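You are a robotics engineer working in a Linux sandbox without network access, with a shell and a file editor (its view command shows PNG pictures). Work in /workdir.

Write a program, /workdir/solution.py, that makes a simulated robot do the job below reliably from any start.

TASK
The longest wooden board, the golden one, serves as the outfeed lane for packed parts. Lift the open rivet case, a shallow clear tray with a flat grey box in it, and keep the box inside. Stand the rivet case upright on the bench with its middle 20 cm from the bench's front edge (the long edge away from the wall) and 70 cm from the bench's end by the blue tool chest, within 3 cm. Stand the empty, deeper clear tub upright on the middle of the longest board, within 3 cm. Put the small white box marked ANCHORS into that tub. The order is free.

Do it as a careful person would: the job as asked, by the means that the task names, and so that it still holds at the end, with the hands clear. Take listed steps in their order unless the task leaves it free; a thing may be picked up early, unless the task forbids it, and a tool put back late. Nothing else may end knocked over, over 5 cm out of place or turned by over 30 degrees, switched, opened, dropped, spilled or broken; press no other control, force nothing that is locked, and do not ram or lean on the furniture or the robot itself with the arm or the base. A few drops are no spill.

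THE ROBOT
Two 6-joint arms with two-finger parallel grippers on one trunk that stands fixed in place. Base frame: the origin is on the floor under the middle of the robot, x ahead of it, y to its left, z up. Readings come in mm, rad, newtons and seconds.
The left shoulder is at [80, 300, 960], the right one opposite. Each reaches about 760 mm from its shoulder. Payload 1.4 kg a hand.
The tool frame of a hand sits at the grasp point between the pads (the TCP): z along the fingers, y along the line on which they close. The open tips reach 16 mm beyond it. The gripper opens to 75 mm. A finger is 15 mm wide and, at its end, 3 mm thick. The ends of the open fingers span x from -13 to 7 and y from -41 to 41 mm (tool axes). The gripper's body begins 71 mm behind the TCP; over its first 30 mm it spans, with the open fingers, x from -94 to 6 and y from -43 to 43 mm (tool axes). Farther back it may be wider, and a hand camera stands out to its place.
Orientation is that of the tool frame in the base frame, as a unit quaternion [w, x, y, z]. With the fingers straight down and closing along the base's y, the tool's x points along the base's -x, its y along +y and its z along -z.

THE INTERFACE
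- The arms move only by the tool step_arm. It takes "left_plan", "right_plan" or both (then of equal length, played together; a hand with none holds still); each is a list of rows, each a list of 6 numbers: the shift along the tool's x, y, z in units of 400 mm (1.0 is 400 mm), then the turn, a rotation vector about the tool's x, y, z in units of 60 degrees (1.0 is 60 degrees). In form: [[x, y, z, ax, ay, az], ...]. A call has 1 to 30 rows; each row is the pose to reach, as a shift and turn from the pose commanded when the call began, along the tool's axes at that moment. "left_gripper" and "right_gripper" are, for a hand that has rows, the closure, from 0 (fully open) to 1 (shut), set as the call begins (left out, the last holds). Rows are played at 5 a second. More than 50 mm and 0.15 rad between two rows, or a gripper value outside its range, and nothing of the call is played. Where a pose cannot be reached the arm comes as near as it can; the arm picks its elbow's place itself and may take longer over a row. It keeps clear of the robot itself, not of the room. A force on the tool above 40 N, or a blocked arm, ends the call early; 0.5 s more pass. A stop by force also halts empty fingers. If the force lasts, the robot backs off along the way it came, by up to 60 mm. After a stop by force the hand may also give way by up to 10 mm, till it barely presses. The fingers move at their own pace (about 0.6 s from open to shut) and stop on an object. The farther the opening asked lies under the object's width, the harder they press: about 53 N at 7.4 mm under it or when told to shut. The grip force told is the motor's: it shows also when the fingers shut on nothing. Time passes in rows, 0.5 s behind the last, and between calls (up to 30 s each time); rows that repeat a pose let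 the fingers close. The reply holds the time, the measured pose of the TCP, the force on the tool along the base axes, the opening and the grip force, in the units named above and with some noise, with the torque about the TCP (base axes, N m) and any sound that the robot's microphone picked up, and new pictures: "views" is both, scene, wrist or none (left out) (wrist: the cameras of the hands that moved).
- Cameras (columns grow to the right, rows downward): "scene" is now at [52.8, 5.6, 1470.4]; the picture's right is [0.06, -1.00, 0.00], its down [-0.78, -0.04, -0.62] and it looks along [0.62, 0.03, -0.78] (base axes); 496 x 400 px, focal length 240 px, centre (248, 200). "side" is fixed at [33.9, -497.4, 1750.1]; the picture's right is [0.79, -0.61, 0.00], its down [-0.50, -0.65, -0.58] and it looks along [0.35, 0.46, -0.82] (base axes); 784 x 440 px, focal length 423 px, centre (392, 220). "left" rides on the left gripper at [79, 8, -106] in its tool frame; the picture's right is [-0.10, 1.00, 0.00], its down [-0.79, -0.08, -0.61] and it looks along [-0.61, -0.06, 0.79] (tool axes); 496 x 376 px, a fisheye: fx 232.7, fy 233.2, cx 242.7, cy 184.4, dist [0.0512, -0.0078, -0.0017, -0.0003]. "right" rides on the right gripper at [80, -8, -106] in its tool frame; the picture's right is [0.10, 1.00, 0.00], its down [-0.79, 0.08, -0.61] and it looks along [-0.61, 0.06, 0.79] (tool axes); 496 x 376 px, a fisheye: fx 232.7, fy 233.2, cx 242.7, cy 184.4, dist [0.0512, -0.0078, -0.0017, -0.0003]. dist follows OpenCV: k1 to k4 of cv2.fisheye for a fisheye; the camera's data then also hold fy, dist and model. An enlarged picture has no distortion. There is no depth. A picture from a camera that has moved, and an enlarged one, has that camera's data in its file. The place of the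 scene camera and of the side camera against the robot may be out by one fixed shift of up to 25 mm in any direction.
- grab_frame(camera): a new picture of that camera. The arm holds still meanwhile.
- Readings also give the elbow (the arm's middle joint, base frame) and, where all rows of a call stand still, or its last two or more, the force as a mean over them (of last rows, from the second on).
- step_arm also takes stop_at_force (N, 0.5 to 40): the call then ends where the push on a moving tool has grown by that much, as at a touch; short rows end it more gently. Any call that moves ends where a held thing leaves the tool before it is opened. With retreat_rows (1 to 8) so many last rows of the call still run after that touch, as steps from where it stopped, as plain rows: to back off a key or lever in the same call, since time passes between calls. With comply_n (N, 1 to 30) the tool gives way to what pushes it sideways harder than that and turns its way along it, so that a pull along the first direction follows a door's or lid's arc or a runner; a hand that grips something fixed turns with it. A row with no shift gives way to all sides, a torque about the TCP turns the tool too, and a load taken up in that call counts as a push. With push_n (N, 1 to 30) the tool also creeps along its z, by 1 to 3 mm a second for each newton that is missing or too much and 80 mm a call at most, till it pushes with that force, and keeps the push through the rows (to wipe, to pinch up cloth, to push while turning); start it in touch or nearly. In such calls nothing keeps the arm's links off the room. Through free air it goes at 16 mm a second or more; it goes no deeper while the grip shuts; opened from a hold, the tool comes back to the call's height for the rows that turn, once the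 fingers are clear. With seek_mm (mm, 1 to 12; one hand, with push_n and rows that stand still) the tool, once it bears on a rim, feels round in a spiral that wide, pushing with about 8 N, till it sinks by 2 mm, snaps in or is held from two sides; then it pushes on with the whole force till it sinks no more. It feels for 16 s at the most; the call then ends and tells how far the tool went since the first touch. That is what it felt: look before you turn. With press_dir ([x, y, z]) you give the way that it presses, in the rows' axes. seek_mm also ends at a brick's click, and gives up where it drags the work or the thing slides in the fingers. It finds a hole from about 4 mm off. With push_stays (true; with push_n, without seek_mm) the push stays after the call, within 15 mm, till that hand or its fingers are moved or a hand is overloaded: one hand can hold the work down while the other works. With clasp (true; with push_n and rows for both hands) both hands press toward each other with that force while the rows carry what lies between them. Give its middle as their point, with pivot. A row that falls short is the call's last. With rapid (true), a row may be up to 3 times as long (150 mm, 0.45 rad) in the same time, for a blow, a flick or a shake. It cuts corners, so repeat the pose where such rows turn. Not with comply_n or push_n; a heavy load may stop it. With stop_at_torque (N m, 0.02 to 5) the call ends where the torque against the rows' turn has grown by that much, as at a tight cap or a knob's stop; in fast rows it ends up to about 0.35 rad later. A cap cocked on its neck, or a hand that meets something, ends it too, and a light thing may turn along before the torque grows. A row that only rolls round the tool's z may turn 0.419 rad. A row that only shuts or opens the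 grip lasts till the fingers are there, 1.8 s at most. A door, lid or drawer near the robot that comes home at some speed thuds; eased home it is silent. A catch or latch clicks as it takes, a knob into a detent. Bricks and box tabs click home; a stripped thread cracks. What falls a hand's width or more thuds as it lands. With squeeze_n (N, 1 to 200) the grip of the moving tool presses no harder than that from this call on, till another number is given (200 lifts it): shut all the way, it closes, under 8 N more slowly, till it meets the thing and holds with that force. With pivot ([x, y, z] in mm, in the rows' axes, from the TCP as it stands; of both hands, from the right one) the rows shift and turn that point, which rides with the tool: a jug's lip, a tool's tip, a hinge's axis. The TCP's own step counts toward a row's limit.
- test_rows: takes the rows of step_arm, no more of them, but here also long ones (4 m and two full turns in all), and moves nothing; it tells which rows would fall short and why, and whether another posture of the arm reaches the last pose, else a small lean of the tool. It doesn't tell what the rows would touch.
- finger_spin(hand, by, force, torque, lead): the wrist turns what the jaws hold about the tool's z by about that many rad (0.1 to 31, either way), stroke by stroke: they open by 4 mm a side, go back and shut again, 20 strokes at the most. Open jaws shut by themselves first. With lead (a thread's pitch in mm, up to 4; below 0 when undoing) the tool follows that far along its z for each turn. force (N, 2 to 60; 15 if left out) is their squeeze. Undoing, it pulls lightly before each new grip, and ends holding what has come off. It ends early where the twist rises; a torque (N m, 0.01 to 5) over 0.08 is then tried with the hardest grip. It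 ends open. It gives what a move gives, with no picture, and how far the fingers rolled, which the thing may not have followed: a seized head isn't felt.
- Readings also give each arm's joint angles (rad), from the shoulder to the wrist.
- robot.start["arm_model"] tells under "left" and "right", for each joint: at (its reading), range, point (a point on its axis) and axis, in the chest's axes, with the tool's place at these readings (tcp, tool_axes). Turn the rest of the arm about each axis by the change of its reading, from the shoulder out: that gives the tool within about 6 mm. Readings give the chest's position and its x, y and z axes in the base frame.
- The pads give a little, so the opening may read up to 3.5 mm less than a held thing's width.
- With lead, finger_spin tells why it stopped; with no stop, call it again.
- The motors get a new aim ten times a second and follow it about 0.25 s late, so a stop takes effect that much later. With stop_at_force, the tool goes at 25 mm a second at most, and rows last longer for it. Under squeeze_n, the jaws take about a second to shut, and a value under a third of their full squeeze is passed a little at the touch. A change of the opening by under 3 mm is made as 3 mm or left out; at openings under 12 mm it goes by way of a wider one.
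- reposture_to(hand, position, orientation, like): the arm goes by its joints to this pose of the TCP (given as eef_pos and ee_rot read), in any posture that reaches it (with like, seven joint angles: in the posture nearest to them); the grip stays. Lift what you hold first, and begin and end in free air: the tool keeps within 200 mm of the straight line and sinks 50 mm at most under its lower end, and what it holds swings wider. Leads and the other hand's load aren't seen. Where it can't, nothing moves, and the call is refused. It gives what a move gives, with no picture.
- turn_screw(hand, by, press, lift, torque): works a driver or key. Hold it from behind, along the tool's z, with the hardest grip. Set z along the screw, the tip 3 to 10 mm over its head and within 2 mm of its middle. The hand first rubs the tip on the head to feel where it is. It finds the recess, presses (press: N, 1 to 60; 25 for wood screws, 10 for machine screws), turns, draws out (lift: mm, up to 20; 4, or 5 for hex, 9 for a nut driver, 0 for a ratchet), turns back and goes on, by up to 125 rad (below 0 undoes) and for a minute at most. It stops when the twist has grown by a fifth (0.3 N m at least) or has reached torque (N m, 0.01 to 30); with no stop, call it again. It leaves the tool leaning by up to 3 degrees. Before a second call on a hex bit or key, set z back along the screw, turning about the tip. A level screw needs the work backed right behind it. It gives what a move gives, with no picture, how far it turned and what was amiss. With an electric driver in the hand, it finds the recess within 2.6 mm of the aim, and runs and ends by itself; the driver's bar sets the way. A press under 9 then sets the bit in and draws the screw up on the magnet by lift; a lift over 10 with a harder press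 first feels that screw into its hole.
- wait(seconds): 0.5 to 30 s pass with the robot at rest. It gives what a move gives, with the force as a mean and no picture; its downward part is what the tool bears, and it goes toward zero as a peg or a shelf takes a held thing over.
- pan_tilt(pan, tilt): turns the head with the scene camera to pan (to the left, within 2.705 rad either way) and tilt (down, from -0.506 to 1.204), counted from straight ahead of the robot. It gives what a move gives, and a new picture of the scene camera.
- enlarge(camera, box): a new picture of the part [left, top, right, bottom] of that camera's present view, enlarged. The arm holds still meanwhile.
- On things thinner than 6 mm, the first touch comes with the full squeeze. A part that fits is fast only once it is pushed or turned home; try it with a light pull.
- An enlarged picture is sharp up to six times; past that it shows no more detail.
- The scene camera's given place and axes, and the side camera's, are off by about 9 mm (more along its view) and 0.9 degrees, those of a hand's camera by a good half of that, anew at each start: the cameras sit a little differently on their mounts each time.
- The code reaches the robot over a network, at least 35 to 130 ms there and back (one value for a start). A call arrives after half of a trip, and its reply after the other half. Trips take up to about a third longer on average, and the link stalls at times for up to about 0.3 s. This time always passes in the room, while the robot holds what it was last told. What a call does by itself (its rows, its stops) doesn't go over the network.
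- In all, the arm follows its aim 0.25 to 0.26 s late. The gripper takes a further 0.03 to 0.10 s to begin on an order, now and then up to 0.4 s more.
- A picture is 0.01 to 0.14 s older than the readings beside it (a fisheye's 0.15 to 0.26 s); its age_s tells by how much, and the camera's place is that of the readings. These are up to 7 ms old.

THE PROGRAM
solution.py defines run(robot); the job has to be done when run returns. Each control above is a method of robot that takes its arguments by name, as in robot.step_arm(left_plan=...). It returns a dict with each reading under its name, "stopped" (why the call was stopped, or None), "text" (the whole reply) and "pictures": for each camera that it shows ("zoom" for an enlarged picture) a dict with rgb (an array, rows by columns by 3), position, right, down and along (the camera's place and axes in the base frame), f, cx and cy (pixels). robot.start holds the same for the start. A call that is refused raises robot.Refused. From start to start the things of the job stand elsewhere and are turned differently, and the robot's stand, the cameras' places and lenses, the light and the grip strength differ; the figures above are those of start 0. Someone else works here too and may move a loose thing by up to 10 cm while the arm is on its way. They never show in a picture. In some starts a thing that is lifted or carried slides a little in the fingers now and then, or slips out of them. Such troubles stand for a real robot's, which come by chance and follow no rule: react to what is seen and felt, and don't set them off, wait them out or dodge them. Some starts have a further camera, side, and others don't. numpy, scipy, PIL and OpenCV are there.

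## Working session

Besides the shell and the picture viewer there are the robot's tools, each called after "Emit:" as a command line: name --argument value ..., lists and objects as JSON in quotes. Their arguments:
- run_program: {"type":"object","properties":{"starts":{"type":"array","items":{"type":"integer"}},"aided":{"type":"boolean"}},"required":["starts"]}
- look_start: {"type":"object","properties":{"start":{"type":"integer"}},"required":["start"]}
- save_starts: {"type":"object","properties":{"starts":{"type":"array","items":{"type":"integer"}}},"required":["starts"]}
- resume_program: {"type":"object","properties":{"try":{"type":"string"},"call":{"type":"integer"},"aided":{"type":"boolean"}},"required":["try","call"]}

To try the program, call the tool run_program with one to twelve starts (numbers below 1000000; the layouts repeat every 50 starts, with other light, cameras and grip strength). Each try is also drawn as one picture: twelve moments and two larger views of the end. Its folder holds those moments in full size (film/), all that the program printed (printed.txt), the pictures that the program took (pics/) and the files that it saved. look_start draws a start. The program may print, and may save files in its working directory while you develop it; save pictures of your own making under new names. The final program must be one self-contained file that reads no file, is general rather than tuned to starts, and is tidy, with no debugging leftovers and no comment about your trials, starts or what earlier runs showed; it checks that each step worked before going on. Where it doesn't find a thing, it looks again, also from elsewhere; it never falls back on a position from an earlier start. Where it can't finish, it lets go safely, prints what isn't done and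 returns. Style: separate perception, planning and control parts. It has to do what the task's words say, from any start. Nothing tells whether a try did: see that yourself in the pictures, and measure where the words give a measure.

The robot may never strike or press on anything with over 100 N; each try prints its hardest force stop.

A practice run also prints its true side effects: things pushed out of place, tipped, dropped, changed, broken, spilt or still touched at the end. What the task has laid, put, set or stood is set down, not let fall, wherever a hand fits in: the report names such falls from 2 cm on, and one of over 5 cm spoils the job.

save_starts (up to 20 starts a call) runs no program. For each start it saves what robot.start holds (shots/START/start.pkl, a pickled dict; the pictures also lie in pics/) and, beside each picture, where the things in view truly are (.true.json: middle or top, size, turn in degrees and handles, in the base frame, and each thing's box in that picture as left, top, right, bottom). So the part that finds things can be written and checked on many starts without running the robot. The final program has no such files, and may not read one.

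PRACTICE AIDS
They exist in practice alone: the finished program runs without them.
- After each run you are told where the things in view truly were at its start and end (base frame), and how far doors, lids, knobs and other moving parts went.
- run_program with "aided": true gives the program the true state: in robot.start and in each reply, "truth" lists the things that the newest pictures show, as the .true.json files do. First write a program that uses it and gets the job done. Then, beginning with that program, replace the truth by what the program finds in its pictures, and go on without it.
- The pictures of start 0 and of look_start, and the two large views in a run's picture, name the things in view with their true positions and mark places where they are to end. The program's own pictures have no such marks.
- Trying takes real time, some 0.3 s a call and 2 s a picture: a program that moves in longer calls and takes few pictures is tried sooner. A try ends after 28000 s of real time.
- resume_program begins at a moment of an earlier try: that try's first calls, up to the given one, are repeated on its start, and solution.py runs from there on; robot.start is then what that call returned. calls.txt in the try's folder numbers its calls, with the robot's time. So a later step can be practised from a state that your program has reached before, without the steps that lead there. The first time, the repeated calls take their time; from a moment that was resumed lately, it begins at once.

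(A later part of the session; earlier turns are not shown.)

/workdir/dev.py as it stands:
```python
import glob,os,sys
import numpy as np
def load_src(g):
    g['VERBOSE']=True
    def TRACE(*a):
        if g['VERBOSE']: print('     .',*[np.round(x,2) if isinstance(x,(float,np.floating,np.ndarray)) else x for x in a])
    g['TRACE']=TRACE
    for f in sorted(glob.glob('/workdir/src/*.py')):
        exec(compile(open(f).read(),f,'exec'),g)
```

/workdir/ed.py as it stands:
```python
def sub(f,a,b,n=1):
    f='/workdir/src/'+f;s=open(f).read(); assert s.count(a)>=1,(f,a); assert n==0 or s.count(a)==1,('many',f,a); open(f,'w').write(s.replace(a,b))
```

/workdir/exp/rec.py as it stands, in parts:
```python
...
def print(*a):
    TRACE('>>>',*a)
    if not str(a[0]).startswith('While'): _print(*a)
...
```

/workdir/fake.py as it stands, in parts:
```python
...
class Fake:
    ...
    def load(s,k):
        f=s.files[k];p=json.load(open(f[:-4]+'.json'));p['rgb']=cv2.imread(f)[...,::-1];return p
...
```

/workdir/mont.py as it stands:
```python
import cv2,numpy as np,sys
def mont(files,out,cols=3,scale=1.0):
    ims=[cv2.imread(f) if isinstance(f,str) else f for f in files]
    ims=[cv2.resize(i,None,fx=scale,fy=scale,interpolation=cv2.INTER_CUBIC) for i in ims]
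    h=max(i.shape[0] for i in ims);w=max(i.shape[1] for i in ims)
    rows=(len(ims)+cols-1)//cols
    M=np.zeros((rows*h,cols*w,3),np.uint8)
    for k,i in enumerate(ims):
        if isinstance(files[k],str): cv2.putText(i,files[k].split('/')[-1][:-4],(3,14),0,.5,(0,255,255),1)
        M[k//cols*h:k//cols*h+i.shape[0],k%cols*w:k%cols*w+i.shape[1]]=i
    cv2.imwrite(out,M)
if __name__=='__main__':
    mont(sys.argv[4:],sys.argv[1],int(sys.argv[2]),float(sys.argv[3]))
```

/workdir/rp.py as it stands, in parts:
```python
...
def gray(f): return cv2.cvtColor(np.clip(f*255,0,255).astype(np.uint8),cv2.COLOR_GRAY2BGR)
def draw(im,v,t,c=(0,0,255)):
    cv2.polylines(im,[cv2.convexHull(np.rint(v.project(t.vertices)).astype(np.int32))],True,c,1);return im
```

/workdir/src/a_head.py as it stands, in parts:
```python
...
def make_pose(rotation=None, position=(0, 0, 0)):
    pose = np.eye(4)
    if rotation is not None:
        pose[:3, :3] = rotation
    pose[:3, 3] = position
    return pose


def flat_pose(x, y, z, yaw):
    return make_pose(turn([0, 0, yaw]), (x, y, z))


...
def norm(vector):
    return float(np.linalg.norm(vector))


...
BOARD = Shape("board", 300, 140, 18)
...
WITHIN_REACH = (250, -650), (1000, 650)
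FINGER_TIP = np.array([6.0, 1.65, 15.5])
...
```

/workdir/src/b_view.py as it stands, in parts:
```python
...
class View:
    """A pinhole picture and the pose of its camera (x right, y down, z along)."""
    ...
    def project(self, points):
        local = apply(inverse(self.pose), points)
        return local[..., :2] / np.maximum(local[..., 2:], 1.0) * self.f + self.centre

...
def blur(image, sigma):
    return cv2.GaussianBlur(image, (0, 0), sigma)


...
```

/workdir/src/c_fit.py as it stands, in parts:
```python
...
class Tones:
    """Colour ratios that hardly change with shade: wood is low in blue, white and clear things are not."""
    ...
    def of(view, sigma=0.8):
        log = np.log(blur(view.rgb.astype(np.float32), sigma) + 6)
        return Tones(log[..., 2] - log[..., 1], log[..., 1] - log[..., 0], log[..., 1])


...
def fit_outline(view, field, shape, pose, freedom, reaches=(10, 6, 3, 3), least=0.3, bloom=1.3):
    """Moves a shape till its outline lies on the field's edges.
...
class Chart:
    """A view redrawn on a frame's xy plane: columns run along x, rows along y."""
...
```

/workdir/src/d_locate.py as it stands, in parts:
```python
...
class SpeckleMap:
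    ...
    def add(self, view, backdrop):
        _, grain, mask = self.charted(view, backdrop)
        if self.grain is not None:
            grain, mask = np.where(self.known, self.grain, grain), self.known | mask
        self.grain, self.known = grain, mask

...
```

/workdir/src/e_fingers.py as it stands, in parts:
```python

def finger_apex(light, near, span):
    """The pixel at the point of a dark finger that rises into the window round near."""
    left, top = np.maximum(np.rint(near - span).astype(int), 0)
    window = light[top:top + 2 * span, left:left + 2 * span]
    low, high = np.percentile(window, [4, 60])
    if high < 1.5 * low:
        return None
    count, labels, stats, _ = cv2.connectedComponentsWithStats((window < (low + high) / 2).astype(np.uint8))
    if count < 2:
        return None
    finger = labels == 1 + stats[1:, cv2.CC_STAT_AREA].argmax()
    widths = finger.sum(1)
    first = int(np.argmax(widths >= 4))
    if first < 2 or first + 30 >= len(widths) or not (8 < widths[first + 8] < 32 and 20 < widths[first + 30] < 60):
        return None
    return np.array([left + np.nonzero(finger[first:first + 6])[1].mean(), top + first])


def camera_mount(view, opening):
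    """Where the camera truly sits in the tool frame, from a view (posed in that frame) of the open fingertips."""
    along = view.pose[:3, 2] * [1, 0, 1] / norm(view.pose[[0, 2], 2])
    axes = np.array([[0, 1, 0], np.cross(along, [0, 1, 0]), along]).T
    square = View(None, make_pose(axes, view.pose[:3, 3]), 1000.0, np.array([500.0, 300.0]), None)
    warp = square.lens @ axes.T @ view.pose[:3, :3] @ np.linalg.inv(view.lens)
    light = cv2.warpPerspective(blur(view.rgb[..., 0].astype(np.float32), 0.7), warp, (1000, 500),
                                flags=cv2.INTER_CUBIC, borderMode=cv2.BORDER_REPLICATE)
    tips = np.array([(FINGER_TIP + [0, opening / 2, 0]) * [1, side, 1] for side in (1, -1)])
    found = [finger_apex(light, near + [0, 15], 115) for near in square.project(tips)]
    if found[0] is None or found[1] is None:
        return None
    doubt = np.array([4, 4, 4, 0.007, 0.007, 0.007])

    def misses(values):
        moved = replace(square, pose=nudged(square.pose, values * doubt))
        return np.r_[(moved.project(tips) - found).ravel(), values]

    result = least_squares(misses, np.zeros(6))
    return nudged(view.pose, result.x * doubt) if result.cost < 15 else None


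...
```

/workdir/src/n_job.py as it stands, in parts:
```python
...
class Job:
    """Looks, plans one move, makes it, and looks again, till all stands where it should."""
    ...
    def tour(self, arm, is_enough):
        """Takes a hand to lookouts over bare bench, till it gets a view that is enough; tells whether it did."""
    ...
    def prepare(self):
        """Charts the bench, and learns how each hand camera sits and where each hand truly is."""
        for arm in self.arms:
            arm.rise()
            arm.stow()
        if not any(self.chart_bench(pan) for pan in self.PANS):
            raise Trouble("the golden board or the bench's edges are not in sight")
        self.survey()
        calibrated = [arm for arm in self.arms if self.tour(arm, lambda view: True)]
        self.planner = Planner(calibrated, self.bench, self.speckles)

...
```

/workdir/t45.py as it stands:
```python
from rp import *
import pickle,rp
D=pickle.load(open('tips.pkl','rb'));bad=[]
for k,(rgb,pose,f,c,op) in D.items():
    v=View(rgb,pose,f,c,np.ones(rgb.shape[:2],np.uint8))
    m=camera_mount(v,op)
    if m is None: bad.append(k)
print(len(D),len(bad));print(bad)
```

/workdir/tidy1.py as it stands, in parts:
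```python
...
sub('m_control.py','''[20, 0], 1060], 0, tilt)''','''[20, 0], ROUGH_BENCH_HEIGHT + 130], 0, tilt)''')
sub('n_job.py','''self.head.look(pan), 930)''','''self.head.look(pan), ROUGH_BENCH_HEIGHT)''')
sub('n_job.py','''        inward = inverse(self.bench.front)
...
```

View /workdir/view/a.png

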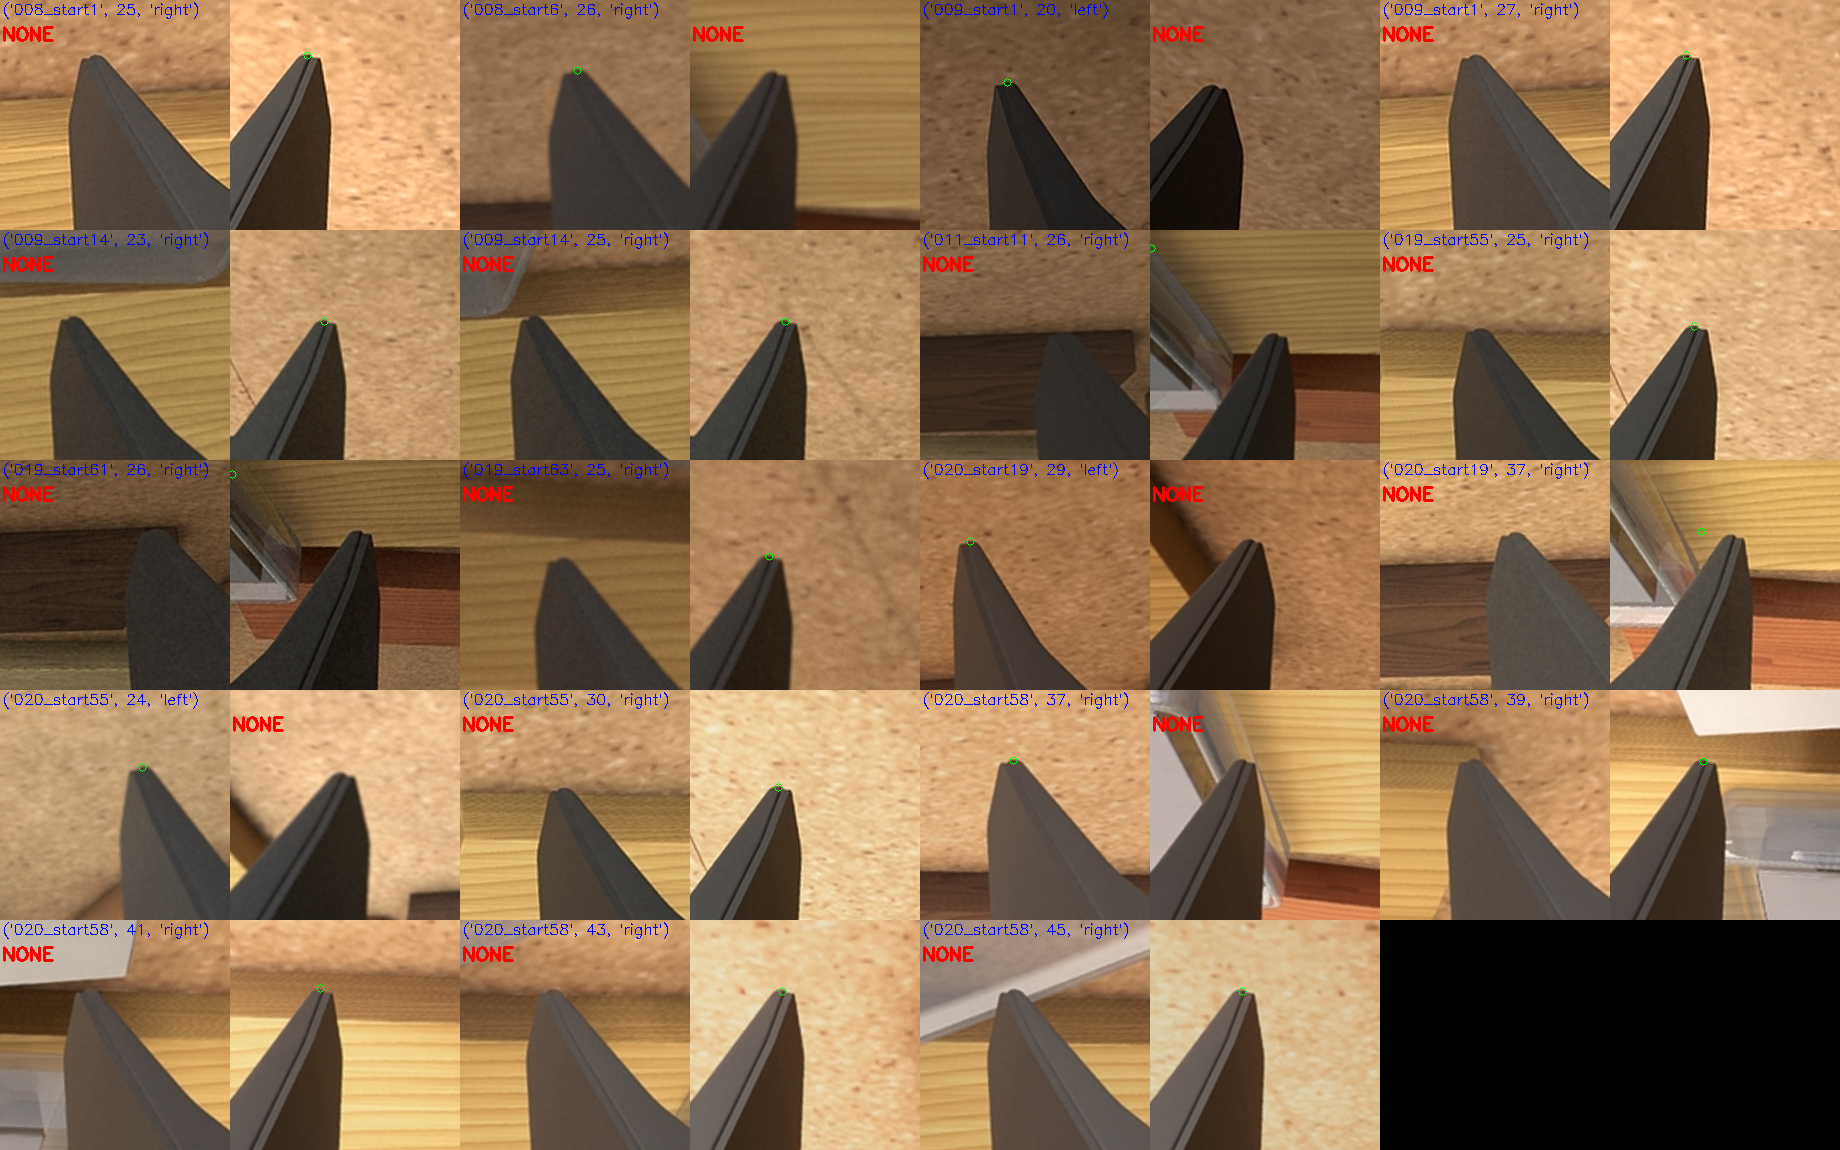

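```bash
cd /workdir && cat > t47.py <<'E'
from rp import *
import pickle,rp
D=pickle.load(open('tips.pkl','rb'))
def apex2(light, near, span, shares):
    left, top = np.maximum(np.rint(near - span).astype(int), 0)
    window = light[top:top + 2 * span, left:left + 2 * span]
    low, high = np.percentile(window, [4, 60])
    for share in shares:
        count, labels, stats, _ = cv2.connectedComponentsWithStats((window < low + share * (high - low)).astype(np.uint8))
        finger = labels == 1 + stats[1:, cv2.CC_STAT_AREA].argmax()
        widths = finger.sum(1)
        first = int(np.argmax(widths >= 4))
        if 2 <= first < len(widths) - 60 and 16 < widths[first + 8] < 36 and 32 < widths[first + 30] < 60 and 55<widths[first+60]<95:
            return np.array([left + np.nonzero(finger[first:first + 6])[1].mean(), top + first]),share,widths[first+np.array([8,30,60])]
    return None
W=[];diffs=[];nn=0
for k,(rgb,pose,f,c,op) in D.items():
    view=View(rgb,pose,f,c,np.ones(rgb.shape[:2],np.uint8))
    along = view.pose[:3, 2] * [1, 0, 1] / norm(view.pose[[0, 2], 2])
    axes = np.array([[0, 1, 0], np.cross(along, [0, 1, 0]), along]).T
    square = View(None, make_pose(axes, view.pose[:3, 3]), 1000.0, np.array([500.0, 300.0]), None)
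    warp = square.lens @ axes.T @ view.pose[:3, :3] @ np.linalg.inv(view.lens)
    wp=lambda a:cv2.warpPerspective(blur(a.astype(np.float32), 0.7), warp, (1000, 500),flags=cv2.INTER_CUBIC, borderMode=cv2.BORDER_REPLICATE)
    light=wp(rgb[...,0]);l2=wp(rgb@[2.,0,-1])
    tips = np.array([(FINGER_TIP + [0, op / 2, 0]) * [1, side, 1] for side in (1, -1)])
    ok=camera_mount(view,op) is not None
    res=[]
    for near in square.project(tips):
        a=finger_apex(light,near+[0,15],115);b=apex2(l2,near+[0,15],115,(0.5,0.4,0.3,0.2,0.6))
        if b is not None: W.append(b[2])
        if ok and b is not None: diffs.append(b[0]-a)
        res.append(None if b is None else (np.round(b[0]-near,1).tolist(),b[1],b[2].tolist()))
    if not ok or None in res or any(r[1]!=0.5 for r in res): print(k,ok,res)
diffs=np.array(diffs);print(diffs.mean(0),diffs.std(0),np.abs(diffs).max(0));print(np.percentile(W,[0,2,50,98,100],axis=0))
E
OMP_NUM_THREADS=1 python3 t47.py
```

```text
('004_start1', 17, 'left') True [None, ([-44.8, -12.1], 0.5, [28, 49, 77])]
('004_start10', 17, 'left') True [None, ([-11.2, 22.5], 0.5, [26, 44, 67])]
('004_start10', 37, 'right') True [([-4.4, 1.4], 0.5, [25, 43, 65]), None]
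('004_start11', 17, 'left') True [None, ([-21.0, 18.0], 0.5, [26, 45, 69])]
('004_start11', 37, 'right') True [([20.2, 0.7], 0.5, [26, 46, 71]), None]
('004_start13', 17, 'left') True [None, ([22.1, 41.0], 0.5, [24, 40, 62])]
('004_start13', 37, 'right') True [([25.0, 0.5], 0.5, [26, 46, 70]), None]
('004_start17', 17, 'left') True [None, ([-7.0, 39.5], 0.5, [25, 42, 66])]
('004_start3', 37, 'right') True [([15.9, 2.2], 0.5, [26, 45, 70]), None]
('004_start4', 17, 'left') True [None, ([-22.0, -4.6], 0.5, [26, 45, 71])]
('004_start8', 19, 'left') True [None, ([-1.4, 6.7], 0.5, [25, 43, 68])]
('004_start8', 39, 'right') True [([8.8, -29.4], 0.5, [26, 45, 70]), None]
('008_start1', 25, 'right') False [([-20.3, -45.4], 0.5, [28, 53, 86]), ([-37.9, -45.4], 0.5, [27, 49, 78])]
('008_start6', 26, 'right') False [([1.4, -29.8], 0.5, [29, 54, 88]), ([-31.8, -26.8], 0.4, [27, 48, 94])]
('009_start1', 20, 'left') False [([-27.2, -18.1], 0.5, [26, 44, 67]), ([-52.2, -15.1], 0.5, [30, 57, 92])]
('009_start1', 27, 'right') False [([-20.2, -45.2], 0.5, [29, 54, 86]), ([-39.2, -45.2], 0.5, [27, 49, 78])]
('009_start14', 23, 'right') False [([-42.6, -13.3], 0.4, [25, 48, 76]), ([-21.0, -9.3], 0.5, [26, 46, 71])]
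('009_start14', 25, 'right') False [([-40.8, -16.2], 0.5, [23, 44, 74]), ([-20.6, -9.2], 0.5, [26, 46, 71])]
('009_start14', 27, 'right') True [([-43.8, -10.6], 0.3, [24, 45, 74]), ([-23.9, -7.6], 0.5, [26, 45, 71])]
('010_start14', 23, 'right') True [([-40.8, -12.1], 0.4, [26, 47, 76]), ([-20.7, -8.1], 0.5, [26, 45, 71])]
('011_start11', 26, 'right') False [None, ([9.2, 4.9], 0.3, [25, 52, 67])]
('011_start11', 28, 'right') True [([26.4, 1.5], 0.4, [30, 55, 88]), ([9.4, 3.5], 0.4, [25, 42, 66])]
('011_start13', 25, 'right') True [([28.8, 2.4], 0.4, [28, 53, 86]), ([15.3, 1.4], 0.5, [26, 44, 69])]
('012_start8', 27, 'right') True [([12.3, -29.3], 0.4, [29, 53, 87]), ([7.4, -28.3], 0.5, [25, 45, 70])]
('013_start14', 23, 'right') True [([-41.0, -12.3], 0.4, [25, 47, 76]), ([-20.8, -8.3], 0.5, [26, 45, 71])]
('014_start6', 26, 'right') True [([4.9, -29.6], 0.5, [29, 55, 87]), ([-28.9, -27.6], 0.3, [26, 47, 91])]
('019_start50', 21, 'left') True [([5.9, -14.8], 0.5, [26, 45, 70]), ([10.1, -12.8], 0.4, [27, 51, 91])]
('019_start55', 20, 'left') True [([27.3, -22.5], 0.5, [27, 48, 75]), ([-3.7, -14.5], 0.2, [26, 50, 92])]
('019_start55', 25, 'right') False [([-15.7, -2.2], 0.5, [31, 52, 81]), ([-30.9, -4.2], 0.5, [27, 47, 75])]
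('019_start56', 25, 'right') True [([41.8, -8.3], 0.2, [29, 54, 89]), ([23.6, -12.3], 0.5, [27, 45, 72])]
('019_start61', 26, 'right') False [None, ([13.7, -27.1], 0.2, [24, 45, 67])]
('019_start63', 25, 'right') False [([-13.0, -1.2], 0.5, [29, 52, 84]), ([-36.8, -4.2], 0.5, [27, 46, 75])]
('020_start19', 29, 'left') False [([-65.1, -17.8], 0.5, [24, 39, 61]), ([-14.9, -17.8], 0.2, [24, 50, 82])]
('020_start19', 37, 'right') False [None, ([6.0, -24.3], 0.3, [24, 43, 71])]
('020_start50', 30, 'left') True [([5.7, -15.2], 0.5, [27, 45, 70]), ([9.8, -15.2], 0.4, [26, 50, 94])]
('020_start55', 24, 'left') False [([27.7, -22.8], 0.5, [27, 48, 75]), ([-3.6, -13.8], 0.2, [26, 58, 88])]
('020_start55', 30, 'right') False [([-12.7, -2.0], 0.5, [31, 53, 81]), ([-26.8, -3.0], 0.5, [27, 48, 75])]
('020_start58', 37, 'right') False [([-22.7, -30.4], 0.5, [28, 52, 84]), None]
('020_start58', 39, 'right') False [([-22.3, -30.7], 0.4, [28, 50, 82]), ([-21.4, -28.7], 0.5, [25, 46, 74])]
('020_start58', 41, 'right') False [None, ([-25.1, -32.4], 0.5, [27, 45, 71])]
('020_start58', 43, 'right') False [([-24.0, -29.8], 0.4, [34, 54, 82]), ([-23.3, -29.8], 0.5, [26, 46, 73])]
('020_start58', 45, 'right') False [([-22.5, -30.0], 0.4, [32, 52, 81]), ([-23.1, -30.0], 0.5, [26, 46, 74])]
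[-0.08  0.01] [ 0.2   0.38] [ 1.36  2.  ]
[[ 23.   38.   56. ]
 [ 24.   40.   61. ]
 [ 27.   48.   76. ]
 [ 30.2  57.   93. ]
 [ 34.   58.   94. ]]
```

```bash
cd /workdir && cat ed.py && python3 - <<'E'
from ed import sub
s=open('src/e_fingers.py').read()
a=s.index('def finger_apex');b=s.index('def camera_mount')
s=s[:a]+'''def finger_apex(light, near, span):
    """The pixel at the point of a dark finger that rises into the window round near, known by how it widens."""
    left, top = np.maximum(np.rint(near - span).astype(int), 0)
    window = light[top:top + 2 * span, left:left + 2 * span]
    low, high = np.percentile(window, [4, 60])
    for share in (0.5, 0.4, 0.3, 0.2):
        dark = window <= low + share * (high - low)
        _, labels, stats, _ = cv2.connectedComponentsWithStats(dark.astype(np.uint8))
        finger = labels == 1 + stats[1:, cv2.CC_STAT_AREA].argmax()
        widths = np.r_[finger.sum(1), np.zeros(60)]
        first = int(np.argmax(widths >= 4))
        if first > 1 and np.all(np.abs(widths[first + np.array([8, 30, 60])] - [27, 48, 76]) < [8, 12, 22]):
            return np.array([left + np.nonzero(finger[first:first + 6])[1].mean(), top + first])
    return None


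'''+s[b:]
s=s.replace('blur(view.rgb[..., 0].astype(np.float32), 0.7)','blur(view.rgb @ np.float32([2, 0, -1]), 0.7)')
open('src/e_fingers.py','w').write(s)
sub('n_job.py','calibrated = [arm for arm in self.arms if self.tour(arm, lambda view: True)]','calibrated = [arm for arm in self.arms if any(self.tour(arm, lambda view: True) for _ in range(2))]')
E
OMP_NUM_THREADS=1 python3 t45.py
```

```text
def sub(f,a,b,n=1):
    f='/workdir/src/'+f;s=open(f).read(); assert s.count(a)>=1,(f,a); assert n==0 or s.count(a)==1,('many',f,a); open(f,'w').write(s.replace(a,b))
204 17
[('004_start1', 17, 'left'), ('004_start10', 17, 'left'), ('004_start10', 37, 'right'), ('004_start11', 17, 'left'), ('004_start11', 37, 'right'), ('004_start13', 17, 'left'), ('004_start13', 37, 'right'), ('004_start17', 17, 'left'), ('004_start3', 37, 'right'), ('004_start4', 17, 'left'), ('004_start8', 19, 'left'), ('004_start8', 39, 'right'), ('011_start11', 26, 'right'), ('019_start61', 26, 'right'), ('020_start19', 37, 'right'), ('020_start58', 37, 'right'), ('020_start58', 41, 'right')]
```

```bash
cd /workdir && sed -i 's/blur(view.rgb\[..., 0\].astype(np.float32), 0.7)/blur(view.rgb @ np.float32([2, 0, -1]), 0.7)/' t46.py && OMP_NUM_THREADS=1 python3 t46.py; python3 -c "
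import pickle
D=pickle.load(open('/workdir/tips.pkl','rb'))
print([(k,v[4]) for k,v in D.items() if k[0].startswith('004')])"
```

```text
[(('004_start1', 14, 'left'), 75.0), (('004_start1', 17, 'left'), 40.0), (('004_start1', 34, 'right'), 75.0), (('004_start1', 37, 'right'), 40.0), (('004_start10', 14, 'left'), 74.9), (('004_start10', 17, 'left'), 40.0), (('004_start10', 34, 'right'), 74.9), (('004_start10', 37, 'right'), 40.0), (('004_start11', 14, 'left'), 75.1), (('004_start11', 17, 'left'), 40.0), (('004_start11', 34, 'right'), 75.1), (('004_start11', 37, 'right'), 40.0), (('004_start13', 14, 'left'), 75.0), (('004_start13', 17, 'left'), 40.0), (('004_start13', 34, 'right'), 75.0), (('004_start13', 37, 'right'), 40.0), (('004_start17', 14, 'left'), 75.1), (('004_start17', 17, 'left'), 40.0), (('004_start17', 34, 'right'), 75.1), (('004_start17', 37, 'right'), 40.0), (('004_start3', 14, 'left'), 74.9), (('004_start3', 17, 'left'), 40.0), (('004_start3', 34, 'right'), 74.9), (('004_start3', 37, 'right'), 40.0), (('004_start4', 14, 'left'), 75.1), (('004_start4', 17, 'left'), 40.0), (('004_start4', 34, 'right'), 75.1), (('004_start4', 37, 'right'), 40.0), (('004_start6', 12, 'left'), 75.0), (('004_start6', 15, 'left'), 40.0), (('004_start6', 32, 'right'), 75.0), (('004_start6', 35, 'right'), 40.0), (('004_start8', 16, 'left'), 74.9), (('004_start8', 19, 'left'), 39.9), (('004_start8', 36, 'right'), 74.9), (('004_start8', 39, 'right'), 39.9)]
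```

View /workdir/view/a.png

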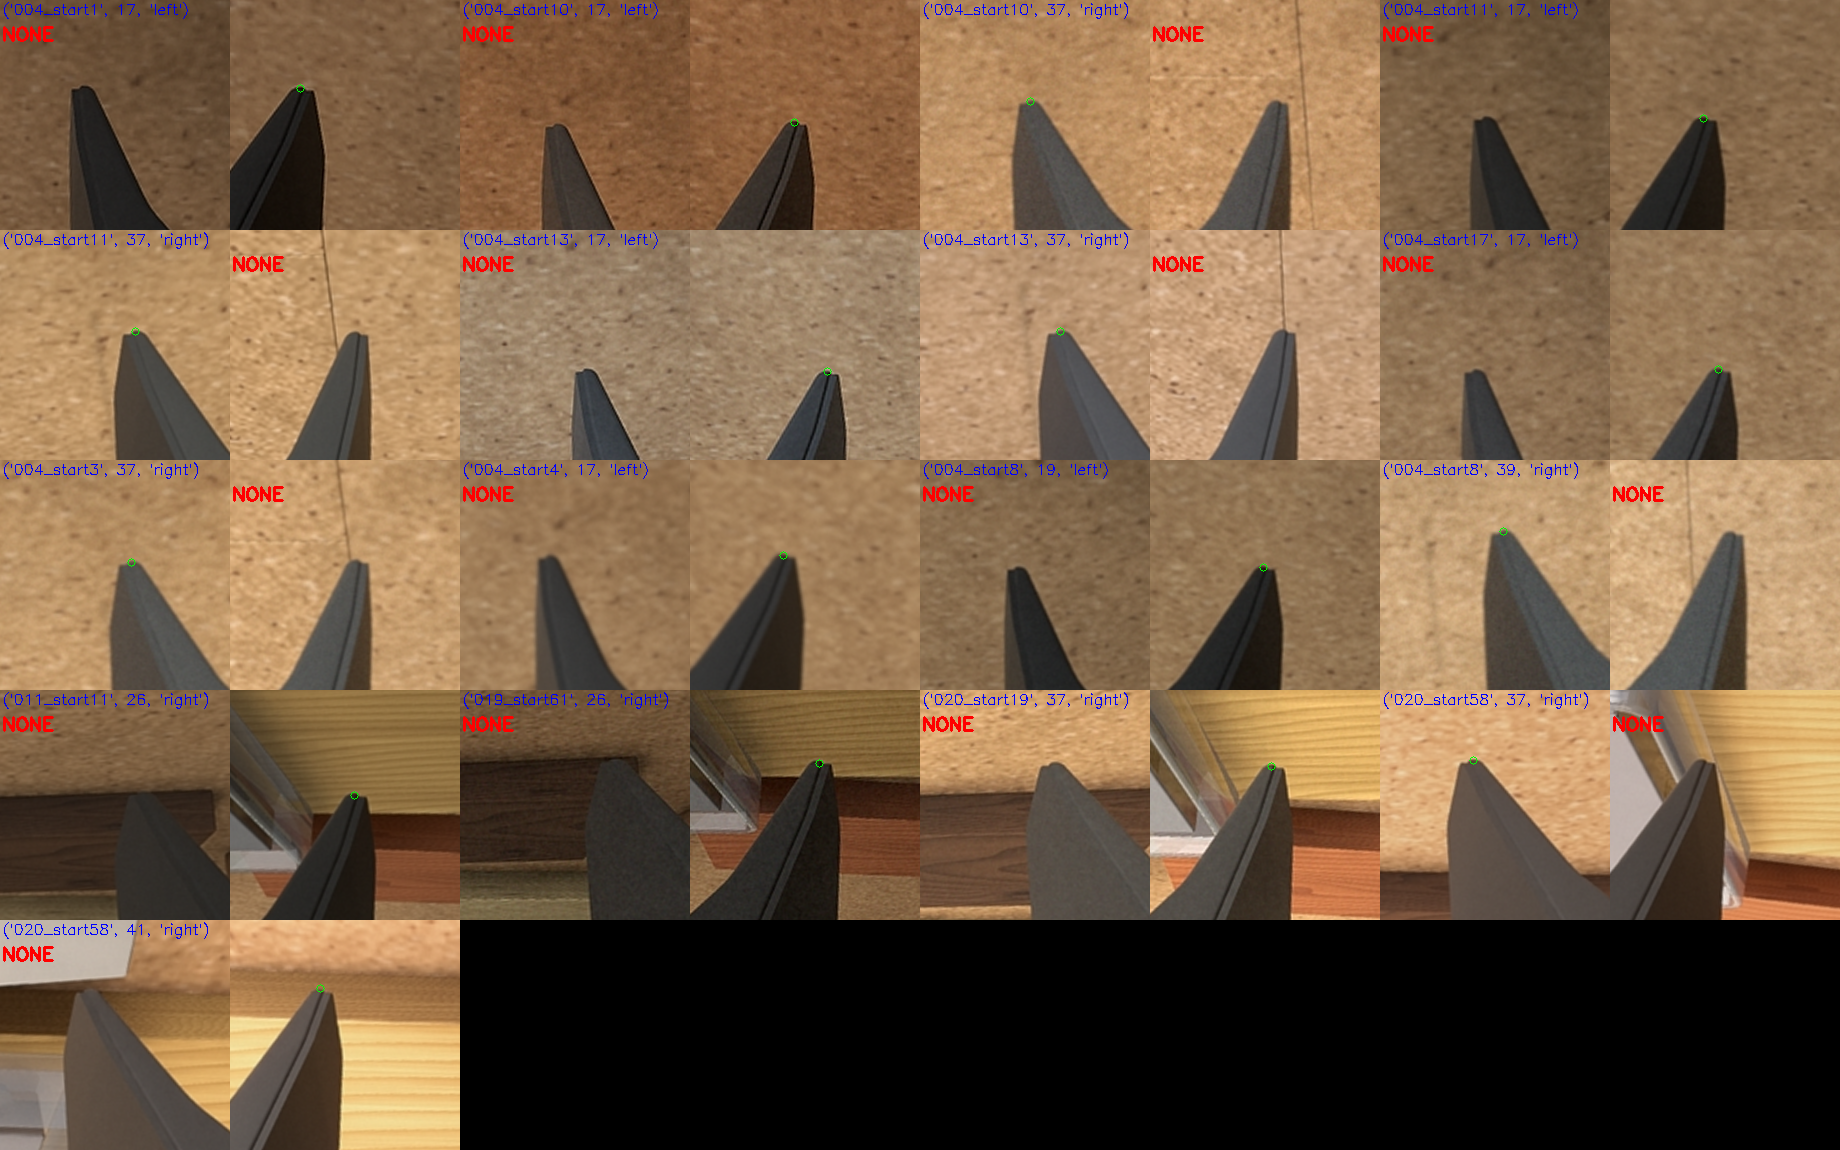

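```bash
cd /workdir && sed -i 's/- \[27, 48, 76\]) < \[8, 12, 22\])/- [27, 47, 75]) < [9, 13, 24])/' src/e_fingers.py && cat t40.py && cat > t48.py <<'E'
from rp import *
import rp,pickle,glob
D=pickle.load(open('boards.pkl','rb'))
# add the other pans of run 020
extra={}
for run in ('020_start58','020_start19','020_start55','020_start100','019_start58'):
    L=lg.load(run);c=None
    for tag,kw,r in L:
        for t in r.get('truth') or []:
            if 'board' in t['name'] and abs(max(t['size'][:2])-300)<2 and c is None: c=np.array(t.get('middle',t.get('top')))
    k=int(run.split('start')[1]);c=D[k][2] if k in D else D[k%50][2]
    seen=set()
    for tag,kw,r in L:
        if tag=='pan_tilt' and round(kw['pan'],2) not in seen and kw['pan'] in Job.PANS:
            seen.add(round(kw['pan'],2));extra[run,kw['pan']]=(r['pictures']['scene'],None,c)
pickle.dump({**{(str(k),0.2):v for k,v in D.items()},**extra},open('boards2.pkl','wb'));print(list(extra))
E
OMP_NUM_THREADS=1 python3 t48.py
cat > t49.py <<'E'
from rp import *
import rp,pickle,glob
D=pickle.load(open('boards2.pkl','rb'))
def spot(view, rough_z,local):
    tones, cell, eye = Tones.of(view,0.6), 5, view.pose[:3, 3]
    chart = Chart(view, flat_pose(0, 0, rough_z + BOARD.height / 2, 0), *WITHIN_REACH, cell)
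    blue, green = chart.draw(tones.blue), chart.draw(tones.green)
    wood = (chart.valid & (blue < -0.12) & (green < -0.02)).astype(np.float32)
    if local:
        ub,ug=(blur(t*wood,local)/np.maximum(blur(wood,local),1e-3) for t in (blue,green))
    else: ub,ug=np.median(blue[wood>0]),np.median(green[wood>0])
    golden = np.clip((ub - blue - 0.03) / 0.09, 0, 1) * (green > ug - 0.06)
    golden = (golden * chart.valid).astype(np.float32)
    def match(scale, yaw):
        kernel = np.zeros((2, 91, 91), np.uint8)
        for layer, rim in zip(kernel, (0, 40)):
            size = (np.array([BOARD.length, BOARD.width]) * scale + rim) / cell
            cv2.fillConvexPoly(layer, np.rint(cv2.boxPoints(((45, 45), size, np.degrees(yaw)))).astype(np.int32), 1)
        inside, ring = kernel[0].astype(np.float32), (kernel[1] - kernel[0]).astype(np.float32)
        score = cv2.filter2D(golden, -1, inside / inside.sum() - ring / ring.sum(), borderType=cv2.BORDER_CONSTANT)
        _, value, _, (column, row) = cv2.minMaxLoc(score)
        return value, flat_pose(*(eye + (chart.points[row, column] - eye) / scale - [0, 0, BOARD.height / 2]), yaw)
    fits = []
    for scale in (0.9, 0.95, 1.0, 1.05, 1.1):
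        value, pose = max((match(scale, yaw) for yaw in np.radians(np.arange(0, 180, 6))), key=lambda found: found[0])
        fit = fit_outline(view,-tones.blue,BOARD,pose,[60,60,60,0,0,0.3],(6,4,3,2),0.05,0)
        fits.append((value,fit.support,fit.pose))
    return fits,golden
ims=[]
for k,(sc,_,c) in D.items():
    v=View.of(sc);s='%-22s'%(k,)
    for local in (0,35):
        fits,g=spot(v,920,local)
        ok=[f for f in fits if abs(f[2][2,3]-920)<75]
        b=max(ok,key=lambda f:f[1]) if ok else None
        s+='  |  '+('None' if b is None else '%.2f %.2f %s'%(b[0],b[1],np.rint(b[2][:3,3]-c+[0,0,9]).astype(int)))+' n=%d'%sum(norm(f[2][:3,3]-b[2][:3,3])<12 for f in ok)
        if k[0] in('58','55','19') or '58' in k[0]: ims.append(gray(g))
    print(s)
mont(ims,'view/a.png',8,1.3)
E
OMP_NUM_THREADS=1 python3 t49.py
```

```text
from rp import *
import glob,os,pickle
out=pickle.load(open('boards.pkl','rb')) if os.path.exists('boards.pkl') else {}
for d in sorted(glob.glob('runs/*/log.pkl'),reverse=True):
    run=d.split('/')[1];k=int(run.split('start')[1])
    if k in out or run<'008': continue
    L=[e for e in lg.load(run) if not e[0].startswith('note')]
    i=[n for n,e in enumerate(L) if e[0]=='pan_tilt'][0];tiles=[]
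    for e in L[i+1:]:
        if e[0]!='enlarge': break
        tiles.append(e[2]['pictures']['zoom'])
    tb=[t for e in L[:i+8] for t in e[2].get('truth') or [] if t['name']=='oak sign board'][0]
    out[k]=(L[i][2]['pictures']['scene'],tiles,tb['centre'])
pickle.dump(out,open('boards.pkl','wb'));print(sorted(out))
[('020_start58', 0.2), ('020_start58', -0.1), ('020_start19', 0.2), ('020_start55', 0.2), ('020_start100', 0.2), ('019_start58', 0.2)]
('69', 0.2)             |  0.46 0.79 [-1  4 -4] n=3  |  0.48 0.79 [-1  4 -4] n=3
('68', 0.2)             |  0.47 0.84 [ 6 -8 14] n=3  |  0.51 0.84 [ 6 -8 15] n=3
('66', 0.2)             |  0.59 0.82 [-12   4 -11] n=3  |  0.57 0.83 [-12   4 -10] n=4
('63', 0.2)             |  0.52 0.90 [ 17   8 -17] n=4  |  0.56 0.90 [ 17   8 -17] n=4
('61', 0.2)             |  0.59 0.83 [-3 -3 16] n=2  |  0.59 0.83 [-3 -3 16] n=2
('59', 0.2)             |  0.53 0.91 [-17   7 -18] n=4  |  0.56 0.91 [-17   7 -18] n=3
('58', 0.2)             |  0.48 0.75 [ 23   0   5] n=4  |  0.47 0.75 [ 24   0   5] n=3
('56', 0.2)             |  0.57 0.91 [ 10  18   0] n=3  |  0.61 0.91 [ 10  18   0] n=3
('55', 0.2)             |  0.58 0.81 [-19  -8  -5] n=2  |  0.49 0.81 [-19  -8  -6] n=3
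('54', 0.2)             |  0.63 0.78 [  3   2 -19] n=4  |  0.61 0.78 [  3   2 -19] n=4
('51', 0.2)             |  0.62 0.88 [10 -5 -3] n=3  |  0.62 0.88 [10 -5 -3] n=2
('50', 0.2)             |  0.46 0.80 [ -5 -27  13] n=3  |  0.50 0.80 [ -5 -27  13] n=3
('7', 0.2)              |  0.60 0.90 [  8  31   6] n=2  |  0.53 0.92 [  8  31   6] n=3
('5', 0.2)              |  0.56 0.85 [  3  16 -15] n=3  |  0.49 0.85 [  4  16 -15] n=3
('26', 0.2)             |  0.54 0.78 [-15  17   5] n=3  |  0.55 0.78 [-15  17   5] n=3
('24', 0.2)             |  0.44 0.82 [ 26   1 -13] n=4  |  0.48 0.82 [ 26   1 -13] n=4
('23', 0.2)             |  0.47 0.80 [-7 -5 -8] n=4  |  0.51 0.80 [-7 -5 -8] n=4
('17', 0.2)             |  0.58 0.88 [ 4 -1 -2] n=3  |  0.48 0.88 [ 4 -1 -3] n=4
('15', 0.2)             |  0.47 0.82 [-10  23  -8] n=3  |  0.50 0.82 [-10  23  -8] n=3
('6', 0.2)              |  0.60 0.92 [12 -3 -7] n=3  |  0.59 0.92 [12 -3 -7] n=4
('4', 0.2)              |  0.63 0.77 [-12   1  -3] n=3  |  0.61 0.77 [-12   1  -3] n=4
('0', 0.2)              |  0.49 0.73 [-25   4  -1] n=4  |  0.51 0.73 [-25   4  -1] n=4
('3', 0.2)              |  0.58 0.73 [-8  8 -8] n=2  |  0.48 0.73 [ -6   7 -10] n=3
('2', 0.2)              |  0.56 0.84 [ 5  0  2] n=3  |  0.60 0.84 [ 5  0  2] n=3
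('14', 0.2)             |  0.52 0.88 [-13  15   5] n=3  |  0.43 0.88 [-13  15   5] n=4
('12', 0.2)             |  0.56 0.82 [ -2 -10  -6] n=3  |  0.48 0.82 [ -2 -10  -6] n=4
('10', 0.2)             |  0.55 0.73 [-21  -1   0] n=3  |  0.46 0.73 [-21  -1   0] n=4
('9', 0.2)              |  0.48 0.81 [-1 21 -6] n=4  |  0.51 0.81 [-2 21 -6] n=4
('8', 0.2)              |  0.54 0.89 [-14   3  10] n=3  |  0.56 0.87 [-14   3  10] n=3
('19', 0.2)             |  0.50 0.84 [-5 -2 -9] n=4  |  0.53 0.84 [-5 -2 -9] n=3
('16', 0.2)             |  0.56 0.77 [ 11  16   3] n=2  |  0.56 0.79 [ 11  16   3] n=3
('13', 0.2)             |  0.52 0.92 [-6  4 13] n=3  |  0.55 0.92 [-6  4 13] n=3
('1', 0.2)              |  0.51 0.90 [-6 -6 -7] n=4  |  0.53 0.90 [-6 -6 -7] n=3
('18', 0.2)             |  0.55 0.84 [ -9   0 -17] n=3  |  0.42 0.84 [ -9   0 -17] n=4
('11', 0.2)             |  0.58 0.89 [ 0  7 -9] n=3  |  0.48 0.89 [ 0  7 -9] n=4
('020_start58', 0.2)    |  0.34 0.81 [ 22   1   7] n=4  |  0.34 0.81 [ 22   1   7] n=3
('020_start58', -0.1)   |  0.46 0.83 [21 -3  9] n=3  |  0.38 0.83 [21 -4  9] n=4
('020_start19', 0.2)    |  0.60 0.81 [-6 -2 -8] n=3  |  0.52 0.81 [-5 -2 -9] n=3
('020_start55', 0.2)    |  0.58 0.76 [-21  -8  -4] n=2  |  0.49 0.76 [-20  -8  -4] n=3
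('020_start100', 0.2)   |  0.49 0.82 [ 25  -5 -14] n=4  |  0.51 0.82 [ 25  -5 -14] n=4
('019_start58', 0.2)    |  0.48 0.75 [ 23   0   5] n=4  |  0.47 0.75 [ 24   0   5] n=3
```

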